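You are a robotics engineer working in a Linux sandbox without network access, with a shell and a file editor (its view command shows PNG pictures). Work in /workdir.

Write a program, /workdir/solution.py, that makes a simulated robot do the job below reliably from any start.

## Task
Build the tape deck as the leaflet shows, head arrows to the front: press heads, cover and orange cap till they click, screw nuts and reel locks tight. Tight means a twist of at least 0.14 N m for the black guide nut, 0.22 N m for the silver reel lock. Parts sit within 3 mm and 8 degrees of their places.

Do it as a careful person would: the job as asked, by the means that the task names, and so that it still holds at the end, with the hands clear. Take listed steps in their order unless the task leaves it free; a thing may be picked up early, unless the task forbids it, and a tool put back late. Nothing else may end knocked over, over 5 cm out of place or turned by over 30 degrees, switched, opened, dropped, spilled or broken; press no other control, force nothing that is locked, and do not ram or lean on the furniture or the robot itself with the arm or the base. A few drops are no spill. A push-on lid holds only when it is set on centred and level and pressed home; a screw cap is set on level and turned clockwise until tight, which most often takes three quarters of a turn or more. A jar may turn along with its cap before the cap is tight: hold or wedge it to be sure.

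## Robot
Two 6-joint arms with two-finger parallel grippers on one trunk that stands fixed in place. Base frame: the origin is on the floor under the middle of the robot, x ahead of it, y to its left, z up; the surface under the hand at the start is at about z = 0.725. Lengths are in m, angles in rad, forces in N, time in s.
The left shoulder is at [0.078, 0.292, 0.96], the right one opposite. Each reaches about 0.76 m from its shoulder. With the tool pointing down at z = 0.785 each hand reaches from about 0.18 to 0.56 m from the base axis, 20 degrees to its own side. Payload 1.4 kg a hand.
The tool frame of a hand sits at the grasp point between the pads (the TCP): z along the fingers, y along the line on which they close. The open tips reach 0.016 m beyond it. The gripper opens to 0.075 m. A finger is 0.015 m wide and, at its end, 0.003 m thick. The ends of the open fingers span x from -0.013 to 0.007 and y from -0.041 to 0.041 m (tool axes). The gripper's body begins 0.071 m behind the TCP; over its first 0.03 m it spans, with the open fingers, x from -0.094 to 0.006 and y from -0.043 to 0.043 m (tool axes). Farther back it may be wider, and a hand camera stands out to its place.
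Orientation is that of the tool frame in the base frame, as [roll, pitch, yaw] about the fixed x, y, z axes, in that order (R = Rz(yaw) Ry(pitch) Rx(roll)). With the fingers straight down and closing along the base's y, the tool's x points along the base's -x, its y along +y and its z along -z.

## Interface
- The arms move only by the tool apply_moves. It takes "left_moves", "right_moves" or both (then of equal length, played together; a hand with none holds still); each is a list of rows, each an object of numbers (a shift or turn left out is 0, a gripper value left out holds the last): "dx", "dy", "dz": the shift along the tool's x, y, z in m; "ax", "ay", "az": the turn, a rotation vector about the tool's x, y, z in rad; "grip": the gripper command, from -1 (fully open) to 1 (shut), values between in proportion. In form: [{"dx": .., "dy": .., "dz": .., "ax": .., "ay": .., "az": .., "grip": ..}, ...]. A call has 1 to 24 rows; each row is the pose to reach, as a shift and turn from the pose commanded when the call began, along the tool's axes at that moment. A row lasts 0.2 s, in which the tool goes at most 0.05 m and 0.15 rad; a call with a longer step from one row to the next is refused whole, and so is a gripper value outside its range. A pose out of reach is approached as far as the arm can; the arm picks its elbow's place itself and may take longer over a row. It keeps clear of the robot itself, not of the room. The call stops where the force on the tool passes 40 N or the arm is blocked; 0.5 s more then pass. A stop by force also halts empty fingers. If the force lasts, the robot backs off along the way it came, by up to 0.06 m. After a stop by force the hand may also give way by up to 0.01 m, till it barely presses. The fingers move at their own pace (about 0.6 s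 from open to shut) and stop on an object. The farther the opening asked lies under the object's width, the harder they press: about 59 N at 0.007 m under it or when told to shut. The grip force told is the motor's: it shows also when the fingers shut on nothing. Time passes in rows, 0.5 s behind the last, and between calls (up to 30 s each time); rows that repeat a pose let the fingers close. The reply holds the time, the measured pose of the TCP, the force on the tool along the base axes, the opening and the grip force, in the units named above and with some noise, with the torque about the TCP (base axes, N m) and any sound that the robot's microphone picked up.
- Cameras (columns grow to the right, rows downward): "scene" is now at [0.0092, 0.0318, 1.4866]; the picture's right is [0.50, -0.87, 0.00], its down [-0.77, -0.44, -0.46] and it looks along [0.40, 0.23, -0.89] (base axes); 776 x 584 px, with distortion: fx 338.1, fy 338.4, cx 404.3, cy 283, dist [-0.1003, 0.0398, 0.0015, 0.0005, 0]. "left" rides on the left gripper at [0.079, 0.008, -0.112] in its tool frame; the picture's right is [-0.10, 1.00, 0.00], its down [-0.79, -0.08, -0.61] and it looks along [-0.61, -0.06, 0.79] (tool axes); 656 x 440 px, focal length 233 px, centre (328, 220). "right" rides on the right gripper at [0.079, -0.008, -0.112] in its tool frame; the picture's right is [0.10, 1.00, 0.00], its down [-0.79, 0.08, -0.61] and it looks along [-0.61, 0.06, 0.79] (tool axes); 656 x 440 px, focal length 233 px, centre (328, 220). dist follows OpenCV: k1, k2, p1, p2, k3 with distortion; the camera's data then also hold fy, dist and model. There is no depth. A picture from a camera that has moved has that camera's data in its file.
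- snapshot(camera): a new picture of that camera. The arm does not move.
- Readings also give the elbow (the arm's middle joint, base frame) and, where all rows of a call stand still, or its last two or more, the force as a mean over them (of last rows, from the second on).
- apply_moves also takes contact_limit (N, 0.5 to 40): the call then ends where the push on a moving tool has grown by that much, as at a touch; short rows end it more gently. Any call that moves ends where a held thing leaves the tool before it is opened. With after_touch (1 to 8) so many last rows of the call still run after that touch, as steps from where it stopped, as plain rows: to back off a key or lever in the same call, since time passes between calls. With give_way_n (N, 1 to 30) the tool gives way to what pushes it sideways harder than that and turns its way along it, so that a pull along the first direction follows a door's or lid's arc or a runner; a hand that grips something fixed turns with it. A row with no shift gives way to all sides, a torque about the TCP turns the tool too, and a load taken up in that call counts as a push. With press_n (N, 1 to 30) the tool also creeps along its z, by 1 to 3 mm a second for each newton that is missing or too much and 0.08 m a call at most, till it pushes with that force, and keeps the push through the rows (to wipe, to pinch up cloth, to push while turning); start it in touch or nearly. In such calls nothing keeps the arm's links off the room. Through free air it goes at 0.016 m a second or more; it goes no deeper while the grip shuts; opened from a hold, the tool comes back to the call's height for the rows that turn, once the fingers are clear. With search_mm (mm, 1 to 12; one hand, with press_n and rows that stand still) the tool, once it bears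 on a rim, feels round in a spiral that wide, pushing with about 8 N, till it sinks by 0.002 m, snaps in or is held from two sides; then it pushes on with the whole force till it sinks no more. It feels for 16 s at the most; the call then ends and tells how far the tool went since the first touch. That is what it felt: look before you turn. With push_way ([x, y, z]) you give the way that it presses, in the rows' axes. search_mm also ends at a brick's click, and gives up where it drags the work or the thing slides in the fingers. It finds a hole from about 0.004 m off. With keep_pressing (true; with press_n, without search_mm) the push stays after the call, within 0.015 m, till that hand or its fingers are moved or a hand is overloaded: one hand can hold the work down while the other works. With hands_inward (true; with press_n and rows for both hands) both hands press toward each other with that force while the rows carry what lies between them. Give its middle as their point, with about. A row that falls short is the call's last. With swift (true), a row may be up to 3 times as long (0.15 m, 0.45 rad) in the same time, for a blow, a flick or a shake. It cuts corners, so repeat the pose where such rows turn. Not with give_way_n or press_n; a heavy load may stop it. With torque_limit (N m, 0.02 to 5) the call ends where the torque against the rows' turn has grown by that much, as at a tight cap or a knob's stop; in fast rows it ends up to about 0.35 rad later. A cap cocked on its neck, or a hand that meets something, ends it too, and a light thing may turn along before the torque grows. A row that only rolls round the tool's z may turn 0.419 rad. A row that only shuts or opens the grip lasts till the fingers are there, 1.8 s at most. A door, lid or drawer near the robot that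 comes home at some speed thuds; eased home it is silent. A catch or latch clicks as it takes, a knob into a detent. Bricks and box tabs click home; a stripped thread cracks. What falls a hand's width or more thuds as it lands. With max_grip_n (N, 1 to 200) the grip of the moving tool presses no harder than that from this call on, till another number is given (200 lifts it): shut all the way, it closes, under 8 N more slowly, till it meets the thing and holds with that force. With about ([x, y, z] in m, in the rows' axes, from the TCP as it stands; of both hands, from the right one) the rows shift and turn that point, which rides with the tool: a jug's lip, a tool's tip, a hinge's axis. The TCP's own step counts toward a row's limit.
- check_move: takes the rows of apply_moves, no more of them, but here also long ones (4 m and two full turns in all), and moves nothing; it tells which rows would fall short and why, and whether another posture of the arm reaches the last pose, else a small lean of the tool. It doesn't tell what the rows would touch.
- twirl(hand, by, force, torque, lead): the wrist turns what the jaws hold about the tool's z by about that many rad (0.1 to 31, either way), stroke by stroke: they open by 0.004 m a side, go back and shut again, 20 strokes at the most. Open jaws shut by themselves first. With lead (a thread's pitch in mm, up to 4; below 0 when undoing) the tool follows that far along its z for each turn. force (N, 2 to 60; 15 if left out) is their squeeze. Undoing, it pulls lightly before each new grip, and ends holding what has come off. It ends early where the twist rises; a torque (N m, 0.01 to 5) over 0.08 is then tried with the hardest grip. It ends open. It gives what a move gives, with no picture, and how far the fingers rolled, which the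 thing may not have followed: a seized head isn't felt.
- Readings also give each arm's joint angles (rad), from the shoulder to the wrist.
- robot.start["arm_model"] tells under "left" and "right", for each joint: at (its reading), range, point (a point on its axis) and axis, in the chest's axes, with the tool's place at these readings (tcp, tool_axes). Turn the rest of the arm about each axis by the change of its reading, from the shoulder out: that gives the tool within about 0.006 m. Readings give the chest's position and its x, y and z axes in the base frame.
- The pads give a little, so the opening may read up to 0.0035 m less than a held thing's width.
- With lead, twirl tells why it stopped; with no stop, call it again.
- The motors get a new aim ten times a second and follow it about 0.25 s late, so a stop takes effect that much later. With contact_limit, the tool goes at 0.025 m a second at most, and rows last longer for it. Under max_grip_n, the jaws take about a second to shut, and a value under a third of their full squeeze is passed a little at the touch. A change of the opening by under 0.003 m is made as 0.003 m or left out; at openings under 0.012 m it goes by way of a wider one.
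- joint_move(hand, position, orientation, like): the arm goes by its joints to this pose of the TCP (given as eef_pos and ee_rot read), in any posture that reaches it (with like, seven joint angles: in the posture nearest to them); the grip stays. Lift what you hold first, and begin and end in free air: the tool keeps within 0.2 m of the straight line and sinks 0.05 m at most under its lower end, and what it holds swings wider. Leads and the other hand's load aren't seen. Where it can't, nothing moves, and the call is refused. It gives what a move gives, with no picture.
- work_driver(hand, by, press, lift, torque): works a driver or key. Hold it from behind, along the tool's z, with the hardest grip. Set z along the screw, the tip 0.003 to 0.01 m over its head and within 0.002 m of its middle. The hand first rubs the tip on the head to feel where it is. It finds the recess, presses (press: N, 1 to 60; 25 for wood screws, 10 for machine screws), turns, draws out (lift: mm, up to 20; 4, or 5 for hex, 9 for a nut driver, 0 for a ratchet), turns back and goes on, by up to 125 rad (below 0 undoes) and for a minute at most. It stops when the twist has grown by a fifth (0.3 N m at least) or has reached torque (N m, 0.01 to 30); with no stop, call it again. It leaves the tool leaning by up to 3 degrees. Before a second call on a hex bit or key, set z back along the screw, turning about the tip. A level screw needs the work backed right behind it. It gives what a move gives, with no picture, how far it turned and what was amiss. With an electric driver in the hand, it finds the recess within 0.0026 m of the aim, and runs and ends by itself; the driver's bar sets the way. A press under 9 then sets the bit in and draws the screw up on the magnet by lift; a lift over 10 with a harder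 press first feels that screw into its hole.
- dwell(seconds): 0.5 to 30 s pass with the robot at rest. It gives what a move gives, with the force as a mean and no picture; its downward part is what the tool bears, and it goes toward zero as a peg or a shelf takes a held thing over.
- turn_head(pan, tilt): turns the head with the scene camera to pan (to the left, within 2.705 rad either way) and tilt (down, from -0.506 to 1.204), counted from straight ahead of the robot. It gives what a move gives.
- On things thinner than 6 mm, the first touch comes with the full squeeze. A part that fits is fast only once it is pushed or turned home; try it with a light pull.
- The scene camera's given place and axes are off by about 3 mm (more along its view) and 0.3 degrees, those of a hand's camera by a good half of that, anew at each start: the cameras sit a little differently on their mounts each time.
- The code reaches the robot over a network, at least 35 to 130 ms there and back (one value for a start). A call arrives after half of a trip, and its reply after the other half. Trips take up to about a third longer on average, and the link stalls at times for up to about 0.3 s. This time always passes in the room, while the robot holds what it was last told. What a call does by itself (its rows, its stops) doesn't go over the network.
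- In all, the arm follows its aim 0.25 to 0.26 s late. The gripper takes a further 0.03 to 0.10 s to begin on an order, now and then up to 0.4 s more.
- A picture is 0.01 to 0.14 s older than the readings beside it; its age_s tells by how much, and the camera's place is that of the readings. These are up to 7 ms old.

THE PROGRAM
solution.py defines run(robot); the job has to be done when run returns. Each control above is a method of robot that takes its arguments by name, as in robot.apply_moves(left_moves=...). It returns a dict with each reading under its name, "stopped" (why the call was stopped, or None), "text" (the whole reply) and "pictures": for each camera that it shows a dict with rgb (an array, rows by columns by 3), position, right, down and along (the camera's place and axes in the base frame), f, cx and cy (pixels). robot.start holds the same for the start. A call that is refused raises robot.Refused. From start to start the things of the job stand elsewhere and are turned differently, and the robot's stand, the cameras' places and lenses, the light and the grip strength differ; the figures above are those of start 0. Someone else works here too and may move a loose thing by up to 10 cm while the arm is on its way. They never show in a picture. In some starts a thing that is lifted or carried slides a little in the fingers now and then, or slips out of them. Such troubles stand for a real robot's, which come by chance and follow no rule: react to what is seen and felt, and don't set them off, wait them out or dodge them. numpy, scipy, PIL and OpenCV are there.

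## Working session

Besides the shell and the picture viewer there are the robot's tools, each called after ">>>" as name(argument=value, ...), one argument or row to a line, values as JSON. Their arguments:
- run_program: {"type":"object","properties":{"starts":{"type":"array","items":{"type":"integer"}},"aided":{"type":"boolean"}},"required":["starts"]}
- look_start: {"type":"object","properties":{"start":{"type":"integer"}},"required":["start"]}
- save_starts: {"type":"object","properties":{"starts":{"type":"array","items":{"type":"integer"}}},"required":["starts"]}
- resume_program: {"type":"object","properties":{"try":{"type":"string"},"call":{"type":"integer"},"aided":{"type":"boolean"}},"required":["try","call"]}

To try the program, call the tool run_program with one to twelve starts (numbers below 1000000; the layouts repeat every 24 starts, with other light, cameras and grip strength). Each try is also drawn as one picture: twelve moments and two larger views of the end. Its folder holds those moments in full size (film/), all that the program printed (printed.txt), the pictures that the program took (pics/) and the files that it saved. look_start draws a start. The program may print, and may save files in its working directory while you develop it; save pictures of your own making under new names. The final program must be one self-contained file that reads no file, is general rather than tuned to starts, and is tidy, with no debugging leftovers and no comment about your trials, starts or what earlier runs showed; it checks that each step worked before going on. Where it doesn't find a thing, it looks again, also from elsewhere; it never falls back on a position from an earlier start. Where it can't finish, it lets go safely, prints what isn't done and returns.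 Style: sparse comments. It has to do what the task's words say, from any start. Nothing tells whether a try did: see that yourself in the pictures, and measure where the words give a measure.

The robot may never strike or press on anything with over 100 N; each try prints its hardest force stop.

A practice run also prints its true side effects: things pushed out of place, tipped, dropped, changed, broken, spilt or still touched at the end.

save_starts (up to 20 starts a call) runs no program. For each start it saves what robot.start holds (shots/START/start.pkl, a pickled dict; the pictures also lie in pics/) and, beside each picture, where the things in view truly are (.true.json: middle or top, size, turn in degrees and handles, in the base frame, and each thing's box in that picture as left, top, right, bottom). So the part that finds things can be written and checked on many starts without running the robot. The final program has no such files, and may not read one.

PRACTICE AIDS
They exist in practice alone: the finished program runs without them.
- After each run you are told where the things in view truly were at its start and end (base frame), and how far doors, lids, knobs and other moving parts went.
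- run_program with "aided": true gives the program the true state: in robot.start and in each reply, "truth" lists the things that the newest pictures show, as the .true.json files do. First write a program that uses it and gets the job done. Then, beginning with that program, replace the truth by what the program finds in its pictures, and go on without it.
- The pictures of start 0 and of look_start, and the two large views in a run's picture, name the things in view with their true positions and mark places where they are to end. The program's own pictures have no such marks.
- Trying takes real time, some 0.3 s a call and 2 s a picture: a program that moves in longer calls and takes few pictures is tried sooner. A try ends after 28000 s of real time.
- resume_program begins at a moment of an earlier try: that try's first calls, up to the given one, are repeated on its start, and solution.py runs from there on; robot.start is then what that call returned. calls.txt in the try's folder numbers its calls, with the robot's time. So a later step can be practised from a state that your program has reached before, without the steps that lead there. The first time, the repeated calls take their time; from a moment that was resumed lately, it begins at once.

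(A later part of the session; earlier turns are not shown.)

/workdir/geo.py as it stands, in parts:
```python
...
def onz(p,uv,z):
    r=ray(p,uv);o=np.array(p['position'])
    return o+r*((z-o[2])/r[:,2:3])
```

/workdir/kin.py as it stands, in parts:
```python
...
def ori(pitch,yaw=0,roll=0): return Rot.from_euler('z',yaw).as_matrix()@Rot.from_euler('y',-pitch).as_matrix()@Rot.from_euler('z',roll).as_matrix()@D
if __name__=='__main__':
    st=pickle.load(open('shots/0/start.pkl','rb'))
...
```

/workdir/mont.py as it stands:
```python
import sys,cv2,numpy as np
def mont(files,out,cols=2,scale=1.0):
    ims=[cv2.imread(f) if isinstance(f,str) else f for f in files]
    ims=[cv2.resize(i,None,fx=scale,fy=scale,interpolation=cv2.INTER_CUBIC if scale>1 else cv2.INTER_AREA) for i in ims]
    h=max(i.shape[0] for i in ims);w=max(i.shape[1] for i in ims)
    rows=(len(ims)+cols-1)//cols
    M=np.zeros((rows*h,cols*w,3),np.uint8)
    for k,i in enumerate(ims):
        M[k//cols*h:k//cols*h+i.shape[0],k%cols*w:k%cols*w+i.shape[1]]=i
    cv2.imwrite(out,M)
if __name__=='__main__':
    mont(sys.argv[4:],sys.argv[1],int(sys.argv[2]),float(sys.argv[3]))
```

View /workdir/v/a.png

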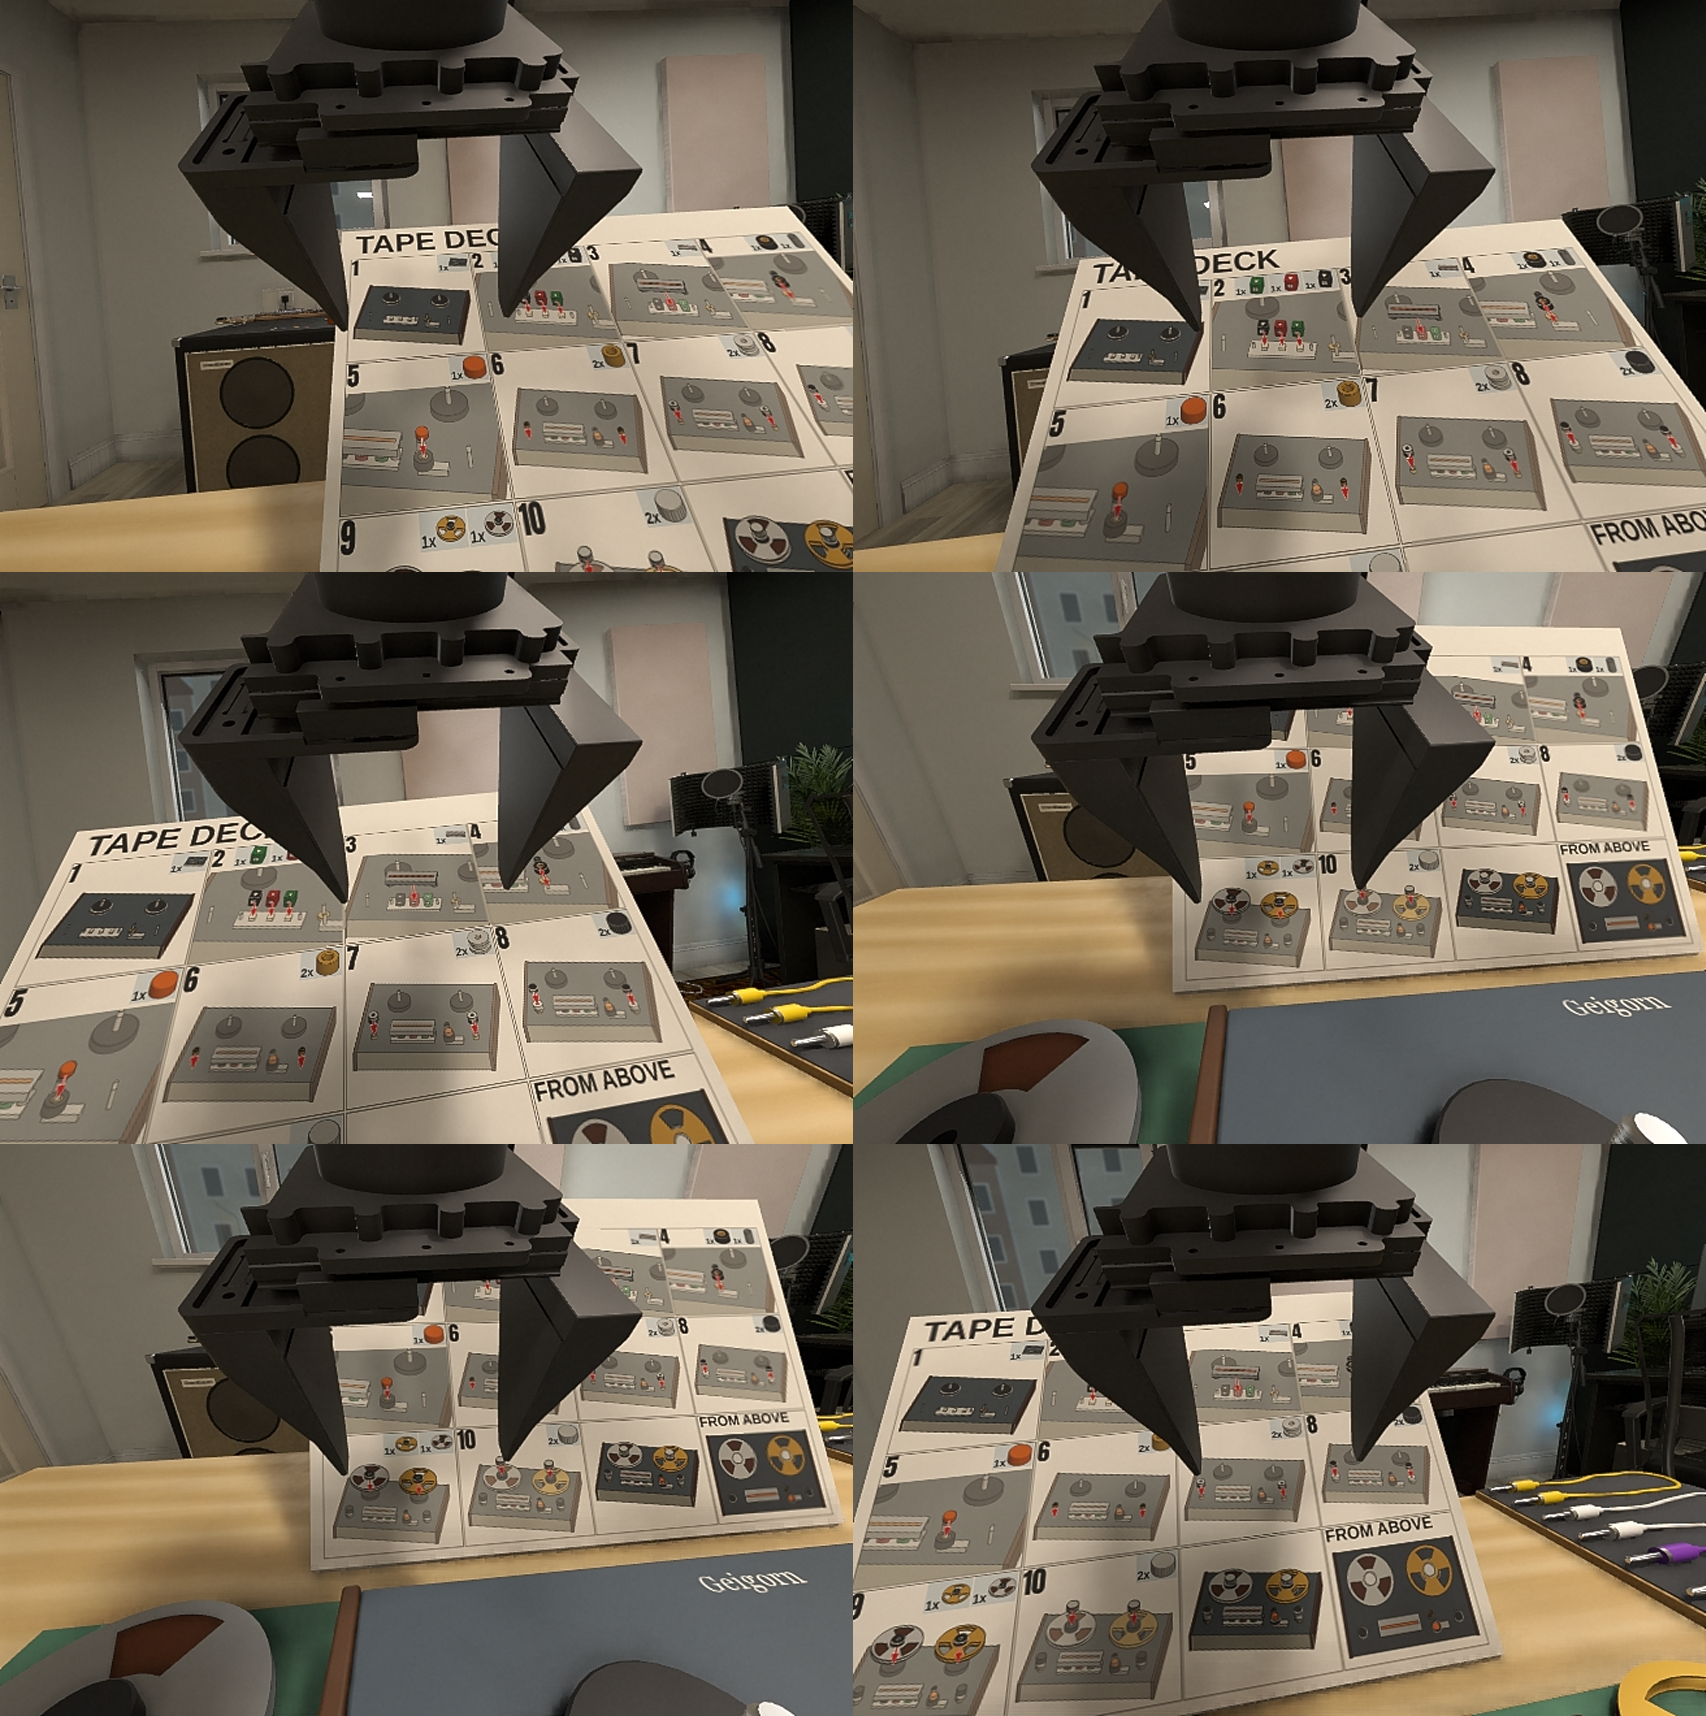

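```bash
cd /workdir; python3 - <<'E'
import cv2,pickle
from mont import mont
L=pickle.load(open('runs/005_start7/log.pkl','rb'))
im=lambda i:list(L[i]['pictures'].values())[0]['rgb'][::-1,::-1,::-1].copy()
mont([im(1)[180:310,265:425],im(1)[180:310,430:590],im(0)[200:330,260:420],im(1)[300:430,150:310],im(5)[280:410,360:520],im(5)[290:420,250:410]],'v/a.png',3,3.3)
mont([im(i) for i in [27,28,29,30,35,36,37,38]],'v/b.png',2,1.1)
E
```

```text
(no output)
```

View /workdir/v/a.png

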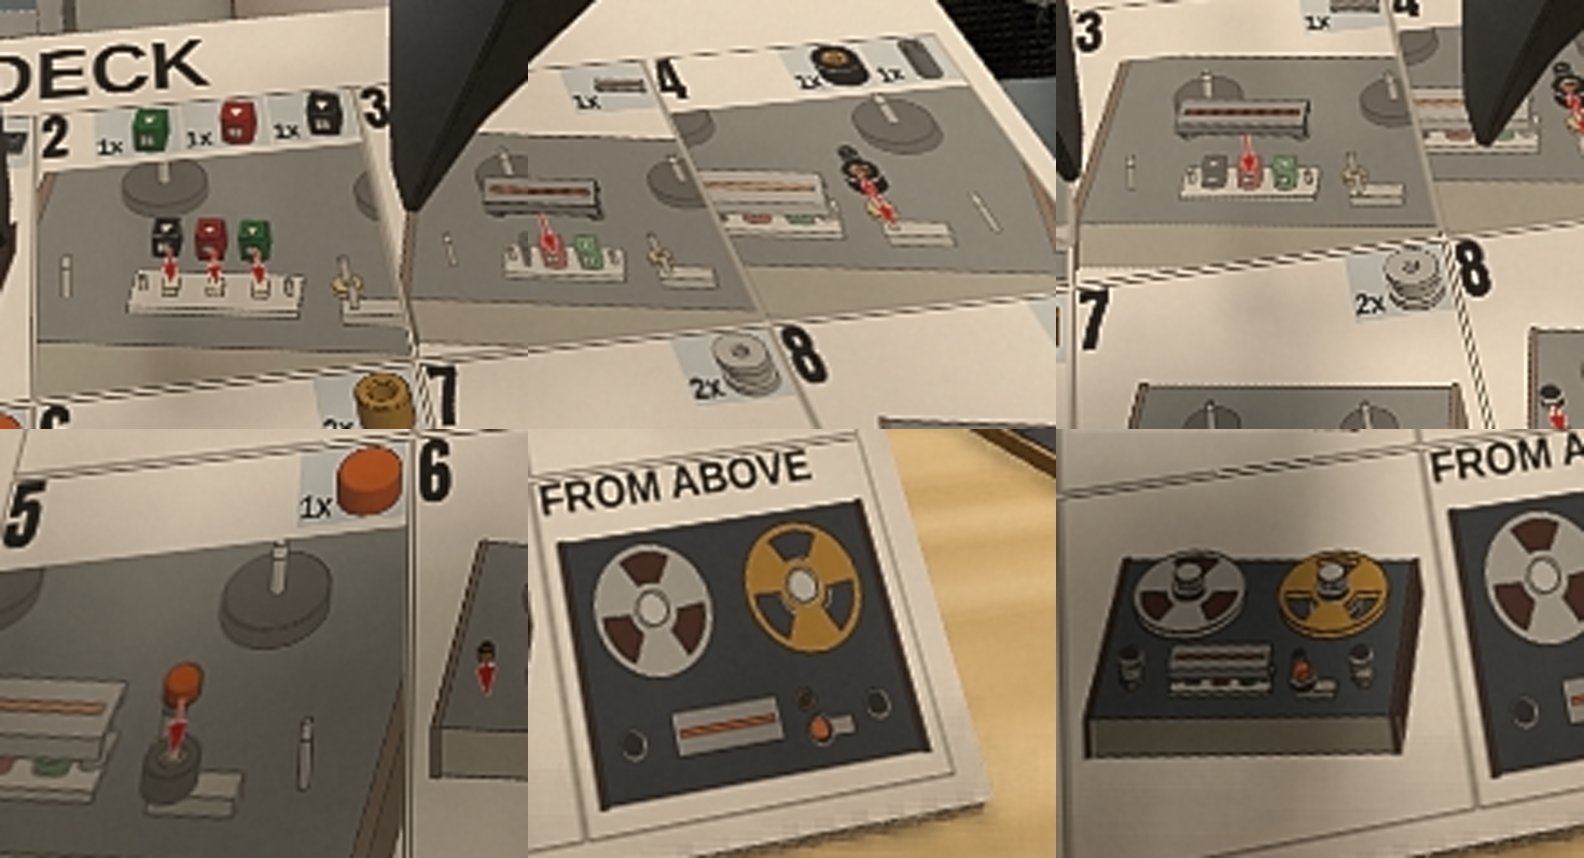

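View /workdir/v/b.png

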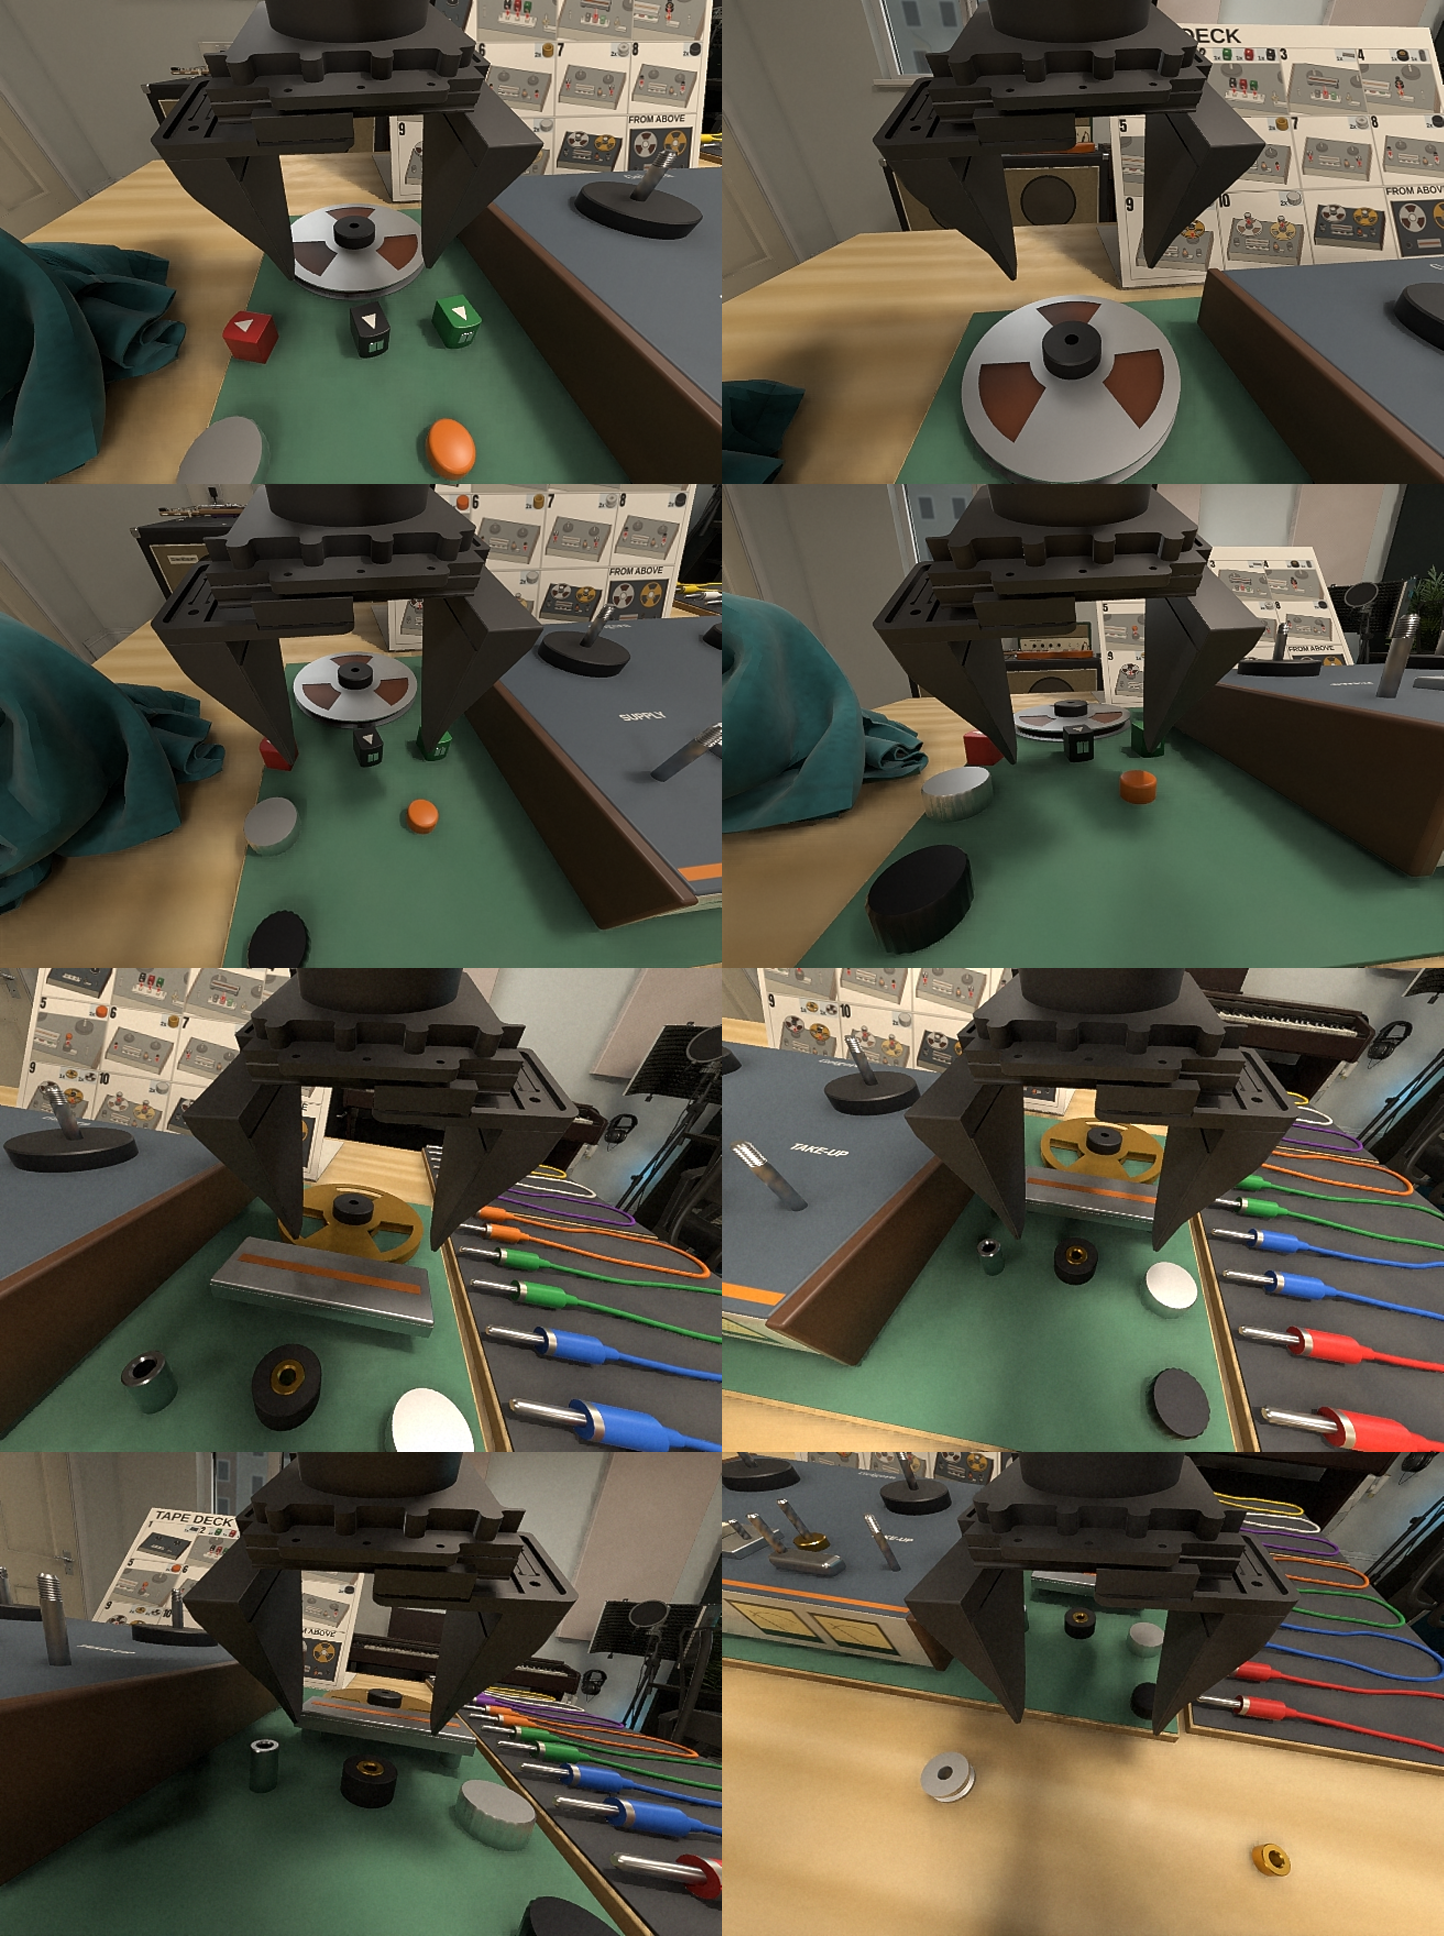

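```bash
cd /workdir; python3 - <<'E'
import cv2,pickle
from mont import mont
L=pickle.load(open('runs/005_start7/log.pkl','rb'))
im=lambda i:list(L[i]['pictures'].values())[0]['rgb'][::-1,::-1,::-1].copy()
mont([im(i) for i in [7,9,10,11,16,19,24,25]],'v/b.png',2,1.2)
s={}
for l in L:
    tr=l['truth']
    for t in (tr if isinstance(tr,list) else sum([v['things'] if isinstance(v,dict) else v for v in tr.values()],[])):
        s[t['name']]=t
for t in s.values(): print(t)
print(type(L[0]['truth']), L[0]['truth'])
E
```

```text
{'name': 'bare tape deck', 'centre': [0.51, 0.27, 0.784], 'size': [0.346, 0.244, 0.094], 'yaw': -90.0, 'tilt': 0, 'foot_top_z': [0.737, 0.83]}
{'name': 'brass spacer', 'centre': [0.305, -0.128, 0.73], 'size': [0.015, 0.014, 0.01], 'yaw': -46.0, 'tilt': 0, 'foot_top_z': [0.725, 0.735]}
{'name': 'guide roller', 'centre': [0.317, 0.062, 0.733], 'size': [0.026, 0.026, 0.016], 'yaw': 118.0, 'tilt': 0, 'foot_top_z': [0.725, 0.741]}
{'name': 'capstan sleeve', 'centre': [0.453, 0.058, 0.748], 'size': [0.013, 0.012, 0.022], 'yaw': -90.0, 'tilt': 0, 'foot_top_z': [0.737, 0.759]}
{'name': 'rubber pinch roller', 'centre': [0.464, 0.007, 0.744], 'size': [0.028, 0.028, 0.014], 'yaw': -87.0, 'tilt': 0, 'foot_top_z': [0.737, 0.751]}
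{'name': 'full silver reel', 'centre': [0.605, 0.538, 0.748], 'size': [0.127, 0.127, 0.022], 'yaw': -90.0, 'tilt': 0, 'foot_top_z': [0.737, 0.759]}
{'name': 'empty gold reel', 'centre': [0.605, 0.002, 0.748], 'size': [0.127, 0.127, 0.022], 'yaw': -90.0, 'tilt': 0, 'foot_top_z': [0.737, 0.759]}
{'name': 'black guide nut', 'centre': [0.391, -0.055, 0.743], 'size': [0.026, 0.026, 0.013], 'yaw': -83.0, 'tilt': 0, 'foot_top_z': [0.737, 0.75]}
{'name': 'silver reel lock', 'centre': [0.455, -0.052, 0.744], 'size': [0.032, 0.032, 0.014], 'yaw': -90.0, 'tilt': 0, 'foot_top_z': [0.737, 0.751]}
{'name': 'black erase head', 'centre': [0.51, 0.537, 0.747], 'size': [0.018, 0.022, 0.021], 'yaw': -78.0, 'tilt': 0, 'foot_top_z': [0.737, 0.758]}
{'name': 'red record head', 'centre': [0.513, 0.605, 0.747], 'size': [0.018, 0.022, 0.021], 'yaw': 164.0, 'tilt': 0, 'foot_top_z': [0.737, 0.758]}
{'name': 'green playback head', 'centre': [0.51, 0.485, 0.747], 'size': [0.018, 0.022, 0.021], 'yaw': -82.0, 'tilt': 0, 'foot_top_z': [0.737, 0.758]}
<class 'list'> [{'name': 'bare tape deck', 'centre': [0.51, 0.27, 0.784], 'size': [0.346, 0.244, 0.094], 'yaw': -90.0, 'tilt': 0, 'foot_top_z': [0.737, 0.83]}, {'name': 'brass spacer', 'centre': [0.322, 0.658, 0.73], 'size': [0.015, 0.014, 0.01], 'yaw': 99.0, 'tilt': 0, 'foot_top_z': [0.725, 0.735]}, {'name': 'guide roller', 'centre': [0.356, 0.542, 0.733], 'size': [0.026, 0.026, 0.016], 'yaw': -62.0, 'tilt': 0, 'foot_top_z': [0.725, 0.741]}, {'name': 'brass spacer', 'centre': [0.305, -0.128, 0.73], 'size': [0.015, 0.014, 0.01], 'yaw': -46.0, 'tilt': 0, 'foot_top_z': [0.725, 0.735]}, {'name': 'guide roller', 'centre': [0.317, 0.062, 0.733], 'size': [0.026, 0.026, 0.016], 'yaw': 118.0, 'tilt': 0, 'foot_top_z': [0.725, 0.741]}, {'name': 'capstan sleeve', 'centre':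 [0.453, 0.058, 0.748], 'size': [0.013, 0.012, 0.022], 'yaw': -90.0, 'tilt': 0, 'foot_top_z': [0.737, 0.759]}, {'name': 'rubber pinch roller', 'centre': [0.464, 0.007, 0.744], 'size': [0.028, 0.028, 0.014], 'yaw': -87.0, 'tilt': 0, 'foot_top_z': [0.737, 0.751]}, {'name': 'full silver reel', 'centre': [0.605, 0.538, 0.748], 'size': [0.127, 0.127, 0.022], 'yaw': -90.0, 'tilt': 0, 'foot_top_z': [0.737, 0.759]}, {'name': 'empty gold reel', 'centre': [0.605, 0.002, 0.748], 'size': [0.127, 0.127, 0.022], 'yaw': -90.0, 'tilt': 0, 'foot_top_z': [0.737, 0.759]}, {'name': 'black guide nut', 'centre': [0.398, 0.591, 0.743], 'size': [0.026, 0.026, 0.013], 'yaw': -90.0, 'tilt': 0, 'foot_top_z': [0.737, 0.75]}, {'name': 'silver reel lock', 'centre': [0.456, 0.602, 0.744], 'size': [0.032, 0.032, 0.014], 'yaw': 125.0, 'tilt': 0, 'foot_top_z': [0.737, 0.751]}, {'name': 'black guide nut', 'centre': [0.398, -0.051, 0.743], 'size': [0.026, 0.026, 0.013], 'yaw': -90.0, 'tilt': 0, 'foot_top_z': [0.737, 0.75]}, {'name': 'silver reel lock', 'centre': [0.455, -0.052, 0.744], 'size': [0.032, 0.032, 0.014], 'yaw': -90.0, 'tilt': 0, 'foot_top_z': [0.737, 0.751]}, {'name': 'black erase head', 'centre': [0.51, 0.537, 0.747], 'size': [0.018, 0.022, 0.021], 'yaw': -78.0, 'tilt': 0, 'foot_top_z': [0.737, 0.758]}, {'name': 'red record head', 'centre': [0.513, 0.605, 0.747], 'size': [0.018, 0.022, 0.021], 'yaw': 164.0, 'tilt': 0, 'foot_top_z': [0.737, 0.758]}, {'name': 'green playback head', 'centre': [0.51, 0.485, 0.747], 'size': [0.018, 0.022, 0.021], 'yaw': -82.0, 'tilt': 0, 'foot_top_z': [0.737, 0.758]}]
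```

View /workdir/v/b.png

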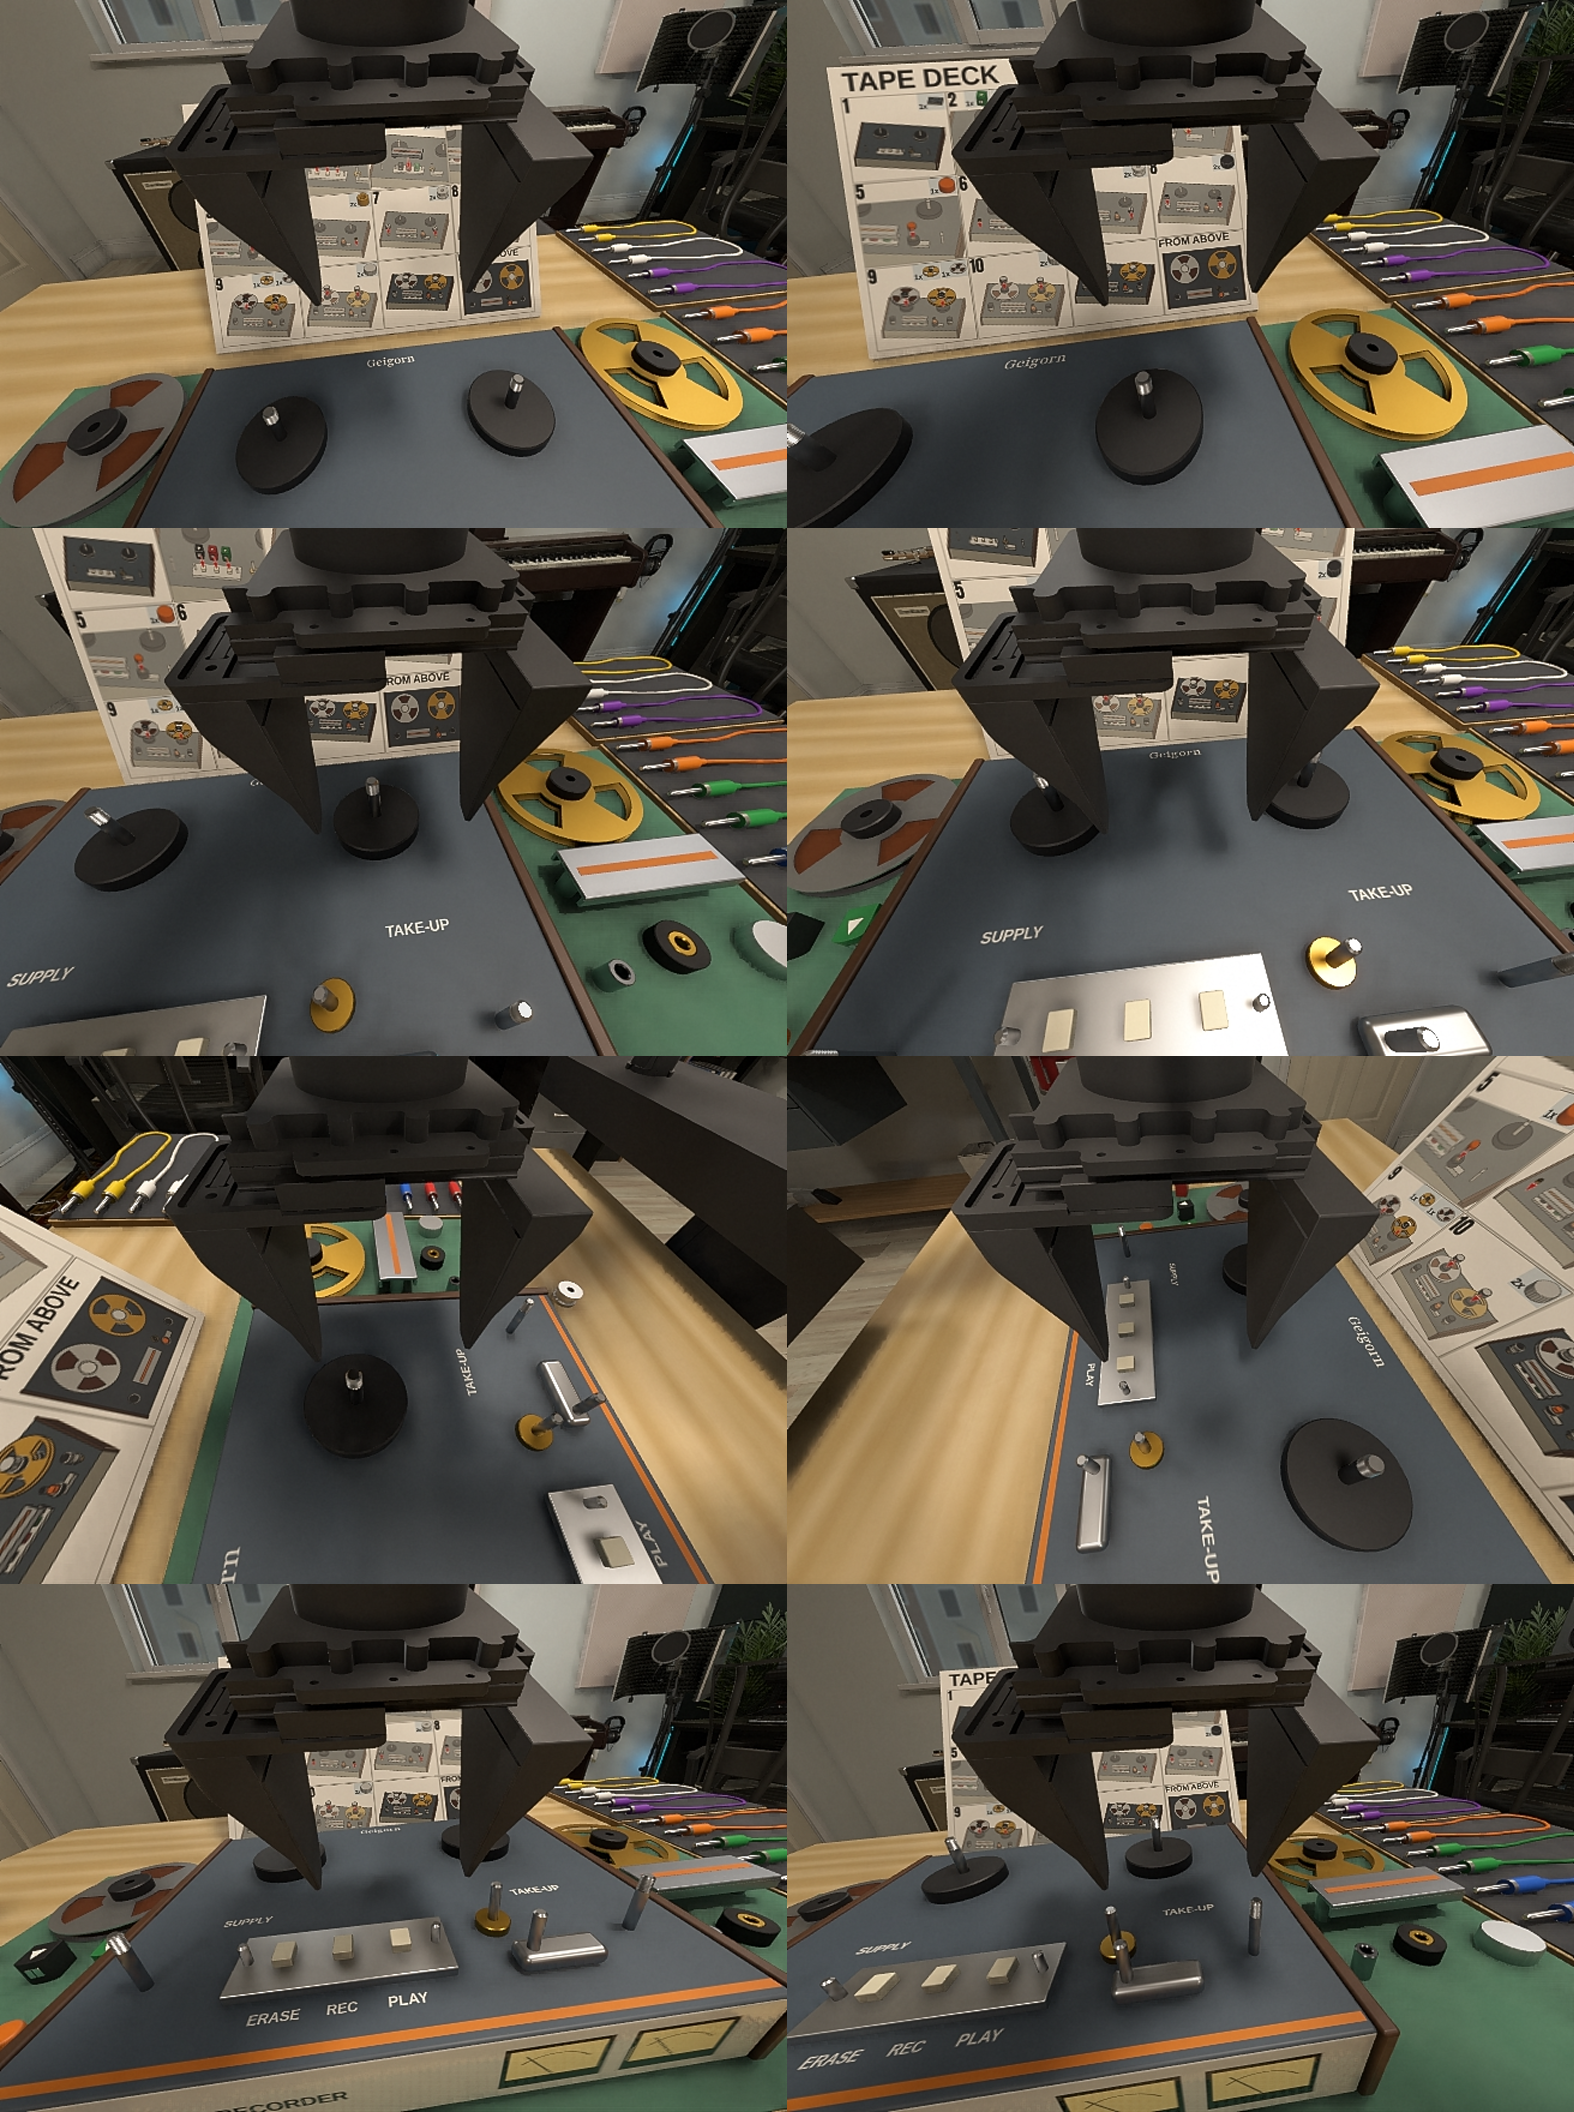

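```bash
cd /workdir; python3 -c "import torch" ; pip list 2>/dev/null | head -40; which gcc cc g++; cat > sfm.py <<'E'
import numpy as np,cv2,pickle,sys
from scipy.spatial.transform import Rotation as Rot
from scipy.optimize import least_squares
from scipy.sparse import lil_matrix,csr_matrix,coo_matrix
import scipy.sparse as sp, scipy.sparse.linalg as spl
def load(path):
    L=pickle.load(open(path,'rb'));V=[]
    for l in L:
        (c,p),=l['pictures'].items()
        if c=='scene': continue
        R=Rot.from_matrix(np.array([-p['right'],-p['down'],p['along']]).T).as_matrix()
        V.append(dict(cam=c,img=p['rgb'][::-1,::-1].copy(),R=R,t=np.array(p['position']),R0=R.copy(),t0=np.array(p['position']),q=l.get('q')))
    return V
F=232.9;C=np.array([327.5,219.5])
def gmask(V,cam):
    m=np.full((440,656),255,np.uint8)
    poly=np.array([(215,0),(180,45),(130,125),(255,262),(275,262),(272,140),(380,125),(378,250),(400,250),(502,135),(450,50),(410,0)])
    if cam=='right': poly[:,0]=655-poly[:,0]
    cv2.fillPoly(m,[poly.astype(np.int32)],0)
    return cv2.erode(m,np.ones((7,7)))
def tracks(V):
    sift=cv2.SIFT_create(contrastThreshold=0.015,enable_precise_upscale=True)
    for v in V:
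        k,d=sift.detectAndCompute(cv2.cvtColor(v['img'],cv2.COLOR_RGB2GRAY),gmask(V,v['cam']))
        v['k']=np.array([x.pt for x in k]);d=np.sqrt(d/d.sum(1,keepdims=True));v['d']=d.astype(np.float32)
    par={}
    def find(a):
        while par.setdefault(a,a)!=a: a=par[a]
        return a
    for i,a in enumerate(V):
        for j in range(i):
            b=V[j]
            S=a['d']@b['d'].T;o=np.argsort(-S,1)[:,:2];r=np.arange(len(S))
            d1=np.sqrt(np.maximum(2-2*S[r,o[:,0]],0));d2=np.sqrt(2-2*S[r,o[:,1]])
            ok=(d1<0.8*d2)&(S.argmax(0)[o[:,0]]==r)
            ia=r[ok];ib=o[ok,0]
            ra=np.c_[(a['k'][ia]-C)/F,np.ones(len(ia))]@a['R'].T;rb=np.c_[(b['k'][ib]-C)/F,np.ones(len(ia))]@b['R'].T
            ra/=np.linalg.norm(ra,axis=1)[:,None];rb/=np.linalg.norm(rb,axis=1)[:,None]
            t=a['t']-b['t'];t/=np.linalg.norm(t)
            ok=np.abs(np.cross(ra,rb)@t)<0.15
            ia=ia[ok];ib=ib[ok]
            if len(ia)<20: continue
            E,m=cv2.findEssentialMat(a['k'][ia],b['k'][ib],F,tuple(C),cv2.RANSAC,0.999,0.7)
            if m is None or m.sum()<18: continue
            for x,y in zip(ia[m[:,0]>0],ib[m[:,0]>0]): par[find((i,x))]=find((j,y))
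    T={}
    for a in list(par): T.setdefault(find(a),[]).append(a)
    return [t for t in T.values() if len(t)>=3 and len({i for i,_ in t})==len(t)]
def skew(a):
    S=np.zeros(a.shape+(3,));S[...,0,1]=-a[...,2];S[...,0,2]=a[...,1];S[...,1,0]=a[...,2];S[...,1,2]=-a[...,0];S[...,2,0]=-a[...,1];S[...,2,1]=a[...,0];return S
def ba(V,T):
    ci=np.array([i for t in T for i,_ in t]);pi=np.array([n for n,t in enumerate(T) for _ in t]);uv=np.array([V[i]['k'][k] for t in T for i,k in t])
    R=np.array([v['R'] for v in V]);t=np.array([v['t'] for v in V]);nc=len(V);npn=len(T)
    rays=np.einsum('nij,nj->ni',R[ci],np.c_[(uv-C)/F,np.ones(len(uv))]);rays/=np.linalg.norm(rays,axis=1)[:,None]
    X=np.zeros((npn,3))
    for n in range(npn):
        k=np.where(pi==n)[0];best=None
        ds=np.geomspace(0.08,4,60);P=t[ci[k[0]]]+ds[:,None]*rays[k[0]]
        d=P[:,None]-t[ci[k]];d/=np.linalg.norm(d,axis=2)[...,None]
        X[n]=P[np.linalg.norm(d-rays[k],axis=2).sum(1).argmin()]
    for it in range(45):
        sc=max(0.4,20*0.8**it)
        Y=np.einsum('nji,nj->ni',R[ci],X[pi]-t[ci]);z=np.maximum(Y[:,2],0.02)
        r=Y[:,:2]/z[:,None]*F+C-uv;e=np.linalg.norm(r,axis=1)
        w=np.sqrt(1/(1+(e/sc)**2))/sc*(Y[:,2]>0.02)
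        A=np.zeros((len(r),2,3));A[:,0,0]=A[:,1,1]=F/z;A[:,:,2]=-Y[:,:2]*F/z[:,None]**2
        JX=A@R[ci].transpose(0,2,1)*w[:,None,None];Jc=np.concatenate([-JX,JX@skew(X[pi]-t[ci])],2)
        rows=np.arange(2*len(r)).reshape(-1,2,1)
        J=coo_matrix((np.r_[Jc.ravel(),JX.ravel()],(np.r_[np.broadcast_to(rows,Jc.shape).ravel(),np.broadcast_to(rows,JX.shape).ravel()],np.r_[np.broadcast_to((ci*6)[:,None,None]+np.arange(6),Jc.shape).ravel(),np.broadcast_to((nc*6+pi*3)[:,None,None]+np.arange(3),JX.shape).ravel()]))).tocsr()
        pw=np.r_[np.tile([1/0.02**2]*3+[1/0.1**2]*3,nc),np.repeat(1/(0.3*np.linalg.norm(X-t.mean(0),axis=1))**2,3)]
        pr=np.r_[np.array([np.r_[t[i]-V[i]['t0'],Rot.from_matrix(R[i]@V[i]['R0'].T).as_rotvec()] for i in range(nc)]).ravel(),np.zeros(npn*3)]
        H=(J.T@J+sp.diags(pw)).tocsr();g=J.T@(r*w[:,None]).ravel()+pw*pr
        n=nc*6;Hp=H[n:,n:].tobsr((3,3));Hi=sp.bsr_matrix((np.linalg.inv(Hp.data),Hp.indices,Hp.indptr));B=H[:n,n:]
        dc=-np.linalg.solve((H[:n,:n]-B@Hi@B.T).toarray(),g[:n]-B@(Hi@g[n:]));dp=-(Hi@(g[n:]+B.T@dc))
        dc=dc.reshape(-1,6);t+=dc[:,:3];R=Rot.from_rotvec(dc[:,3:]).as_matrix()@R;X+=dp.reshape(-1,3)
    for i,v in enumerate(V):
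        v['R']=R[i];v['t']=t[i];v['n']=int((e[ci==i]<1).sum())
    print('median err',np.median(e),len(e),npn)
    return X
if __name__=='__main__':
    V=load(sys.argv[1]);T=tracks(V);X=ba(V,T)
    for i,v in enumerate(V):
        print(i,v['n'],((v['t']-v['t0'])*1e3).round(1),np.degrees(Rot.from_matrix(v['R']@v['R0'].T).as_rotvec()).round(2));del v['d']
    pickle.dump((V,X),open(sys.argv[2],'wb'))
E
time python3 sfm.py runs/005_start7/log.pkl sfm7.pkl
```

```text
median err 0.19618986714372977 4330 884
0 166 [-12.6   3.9 -21.9] [ 2.62  5.45 -0.53]
1 162 [-3.6  4.1  5.3] [1.17 1.   0.03]
2 136 [-17.8  -2.1 -19.5] [-0.44  4.72  0.01]
3 169 [-20.9  -3.4 -17. ] [-0.78  5.79 -0.31]
4 199 [-8.7 -3.5  4.6] [ 0.4   0.47 -0.69]
5 236 [-2.2 -2.8 17.2] [ 1.35 -2.45 -1.34]
6 178 [ 1.5  0.5 26.8] [ 1.09 -4.67 -0.69]
7 124 [-3.6  1.6  4.9] [ 1.43  0.48 -0.8 ]
8 127 [-1.3  2.3  6.8] [ 0.6   0.56 -0.42]
9 226 [-1.9  1.4  4.5] [ 2.06  0.37 -1.22]
10 114 [0.5 5.8 4.5] [ 2.07  0.21 -0.57]
11 62 [1.2 4.2 5.4] [ 1.29  0.37 -0.52]
12 84 [0.5 2.5 6.8] [ 0.44  0.36 -0.52]
13 19 [  4.    9.6 -10.1] [-1.02 -1.82 -1.94]
14 53 [1.5 1.9 5.7] [ 1.42 -0.34 -1.05]
15 40 [2.1 1.4 6.9] [ 2.25 -0.48 -0.88]
16 50 [ -6.8   6.3 -10.8] [ 3.59  3.39 -0.93]
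17 70 [ 6.6  1.3 12.6] [ 1.01 -2.9  -0.95]
18 48 [ 4.5 -1.9 -3.8] [ 2.26  0.22 -0.21]
19 61 [-1.1  1.6 -1.1] [ 0.92 -0.34 -0.64]
20 56 [-2.4 -2.1  3.3] [ 0.64 -0.33 -0.89]
21 48 [-1.3 -1.7  2.8] [ 0.05 -0.33 -0.92]
22 93 [ 0.1  1.2 -2. ] [ 0.41  0.47 -0.39]
23 76 [ 1.8  1.2 -1.6] [ 0.42  0.37 -0.44]
24 50 [ 1.7  4.6 -2.8] [ 1.39  0.41 -0.66]
25 88 [ 2.4  6.9 -3.3] [ 2.45  0.11 -0.63]
26 95 [-3.5  0.5  3.4] [-0.26  0.18 -0.54]
27 109 [ 4.8 -1.1  4.6] [-0.87  0.19 -0.57]
28 147 [-1.6 -3.3 -1.2] [-1.3   1.92 -0.44]
29 64 [11.9  2.2  9.4] [-0.11 -1.9  -0.7 ]
30 24 [ 7.6 -5.7 -2.7] [-1.1  -0.03 -0.3 ]
31 27 [13.9  0.2 -3.7] [-1.65 -0.81 -1.44]
32 52 [-2.8 -2.6 -3.4] [-1.72 -0.81 -0.98]
33 81 [ 2.  -5.6 -7.4] [-4.43 -1.24  2.29]
34 157 [ -4.3 -10.9 -14.2] [-6.39  2.7   1.8 ]
35 115 [ 7.4 -5.8  0.4] [-4.17 -0.75  2.08]
36 49 [ 6.6 -5.9 -1.8] [-3.94 -0.97  2.44]
37 57 [17. -3. -2.] [-4.4  -2.1   1.52]
38 0 [0. 0. 0.] [0. 0. 0.]
39 29 [-2.9 -4.3 -5.9] [-3.7  -1.53  2.92]Traceback (most recent call last):
  File "<string>", line 1, in <module>
    import torch
ModuleNotFoundError: No module named 'torch'
which: no gcc in (/usr/local/sbin:/usr/local/bin:/usr/sbin:/usr/bin:/sbin:/bin)
which: no cc in (/usr/local/sbin:/usr/local/bin:/usr/sbin:/usr/bin:/sbin:/bin)
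which: no g++ in (/usr/local/sbin:/usr/local/bin:/usr/sbin:/usr/bin:/sbin:/bin)

real	0m14.713s
user	0m23.218s
sys	0m0.969s
```

```bash
cd /workdir; cat > ortho.py <<'E'
import numpy as np,cv2,pickle
from sfm import *
def ortho(v,z,x0=0.36,x1=0.66,y0=0.07,y1=0.47,res=0.0004):
    xs=np.arange(x1,x0,-res);ys=np.arange(y1,y0,-res)
    P=np.stack(np.broadcast_arrays(xs[:,None],ys[None],z),-1)
    Y=(P-v['t'])@v['R'];uv=(Y[...,:2]/np.maximum(Y[...,2:],1e-3)*F+C).astype(np.float32)
    im=cv2.remap(v['img'],uv[...,0],uv[...,1],cv2.INTER_CUBIC);m=cv2.remap(gmask(0,v['cam']),uv[...,0],uv[...,1],cv2.INTER_NEAREST)>0
    return im,m,1/np.maximum(Y[...,2],1e-3)
if __name__=='__main__':
    V,X=pickle.load(open('sfm7.pkl','rb'))
    k=(abs(X[:,0]-0.51)<0.125)&(abs(X[:,1]-0.27)<0.17)&(abs(X[:,2]-0.79)<0.03)
    P=X[k];print(len(P))
    best=0
    rng=np.random.default_rng(0)
    for _ in range(3000):
        s=P[rng.choice(len(P),3,replace=False)];c=np.linalg.lstsq(np.c_[s[:,:2],np.ones(3)],s[:,2],rcond=None)[0]
        inl=abs(np.c_[P[:,:2],np.ones(len(P))]@c-P[:,2])<0.0008
        if inl.sum()>best: best=inl.sum();bi=inl
    c=np.linalg.lstsq(np.c_[P[bi,:2],np.ones(best)],P[bi,2],rcond=None)[0];print(best,c,c@[0.51,0.27,1])
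    n=np.r_[-c[:2],1];Q=Rot.align_vectors([[0,0,1]],[n/np.linalg.norm(n)])[0].as_matrix();o=np.array([0.51,0.27,c@[0.51,0.27,1]])
    for v in V: v['t']=Q@(v['t']-o);v['R']=Q@v['R']
    pickle.dump(V,open('sfm7b.pkl','wb'))
    S=[];W=[]
    for i in [7,8,9,10,11,12,14,15,16,17,18,19,20,21,22,23,24,25,26]:
        im,m,w=ortho(V[i],0,-0.14,0.14,-0.19,0.19,0.00025);S.append(im);W.append(m)
    S=np.array(S);W=np.array(W)
    out=np.zeros(S.shape[1:],np.uint8)
    for r in range(0,S.shape[1],40):
        s=S[:,r:r+40].astype(np.float32);s[~W[:,r:r+40]]=np.nan
        out[r:r+40]=np.nan_to_num(np.nanmedian(s,0))
    for k in range(-18,19,2):
        u=int((0.19-k*0.01)/0.00025);cv2.line(out,(u,0),(u,12),(255,255,0));cv2.putText(out,str(k*10),(u-15,28),0,0.45,(255,255,0))
        u=int((0.14-k*0.01)/0.00025);cv2.line(out,(0,u),(12,u),(255,255,0));cv2.putText(out,str(k*10),(14,u+5),0,0.45,(255,255,0))
    cv2.imwrite('v/a.png',out[...,::-1])
E
python3 ortho.py 2>&1 | grep -v -i warn
```

```text
16
9 [0.00940628 0.0117557  0.78654595] 0.7945171899767205
```

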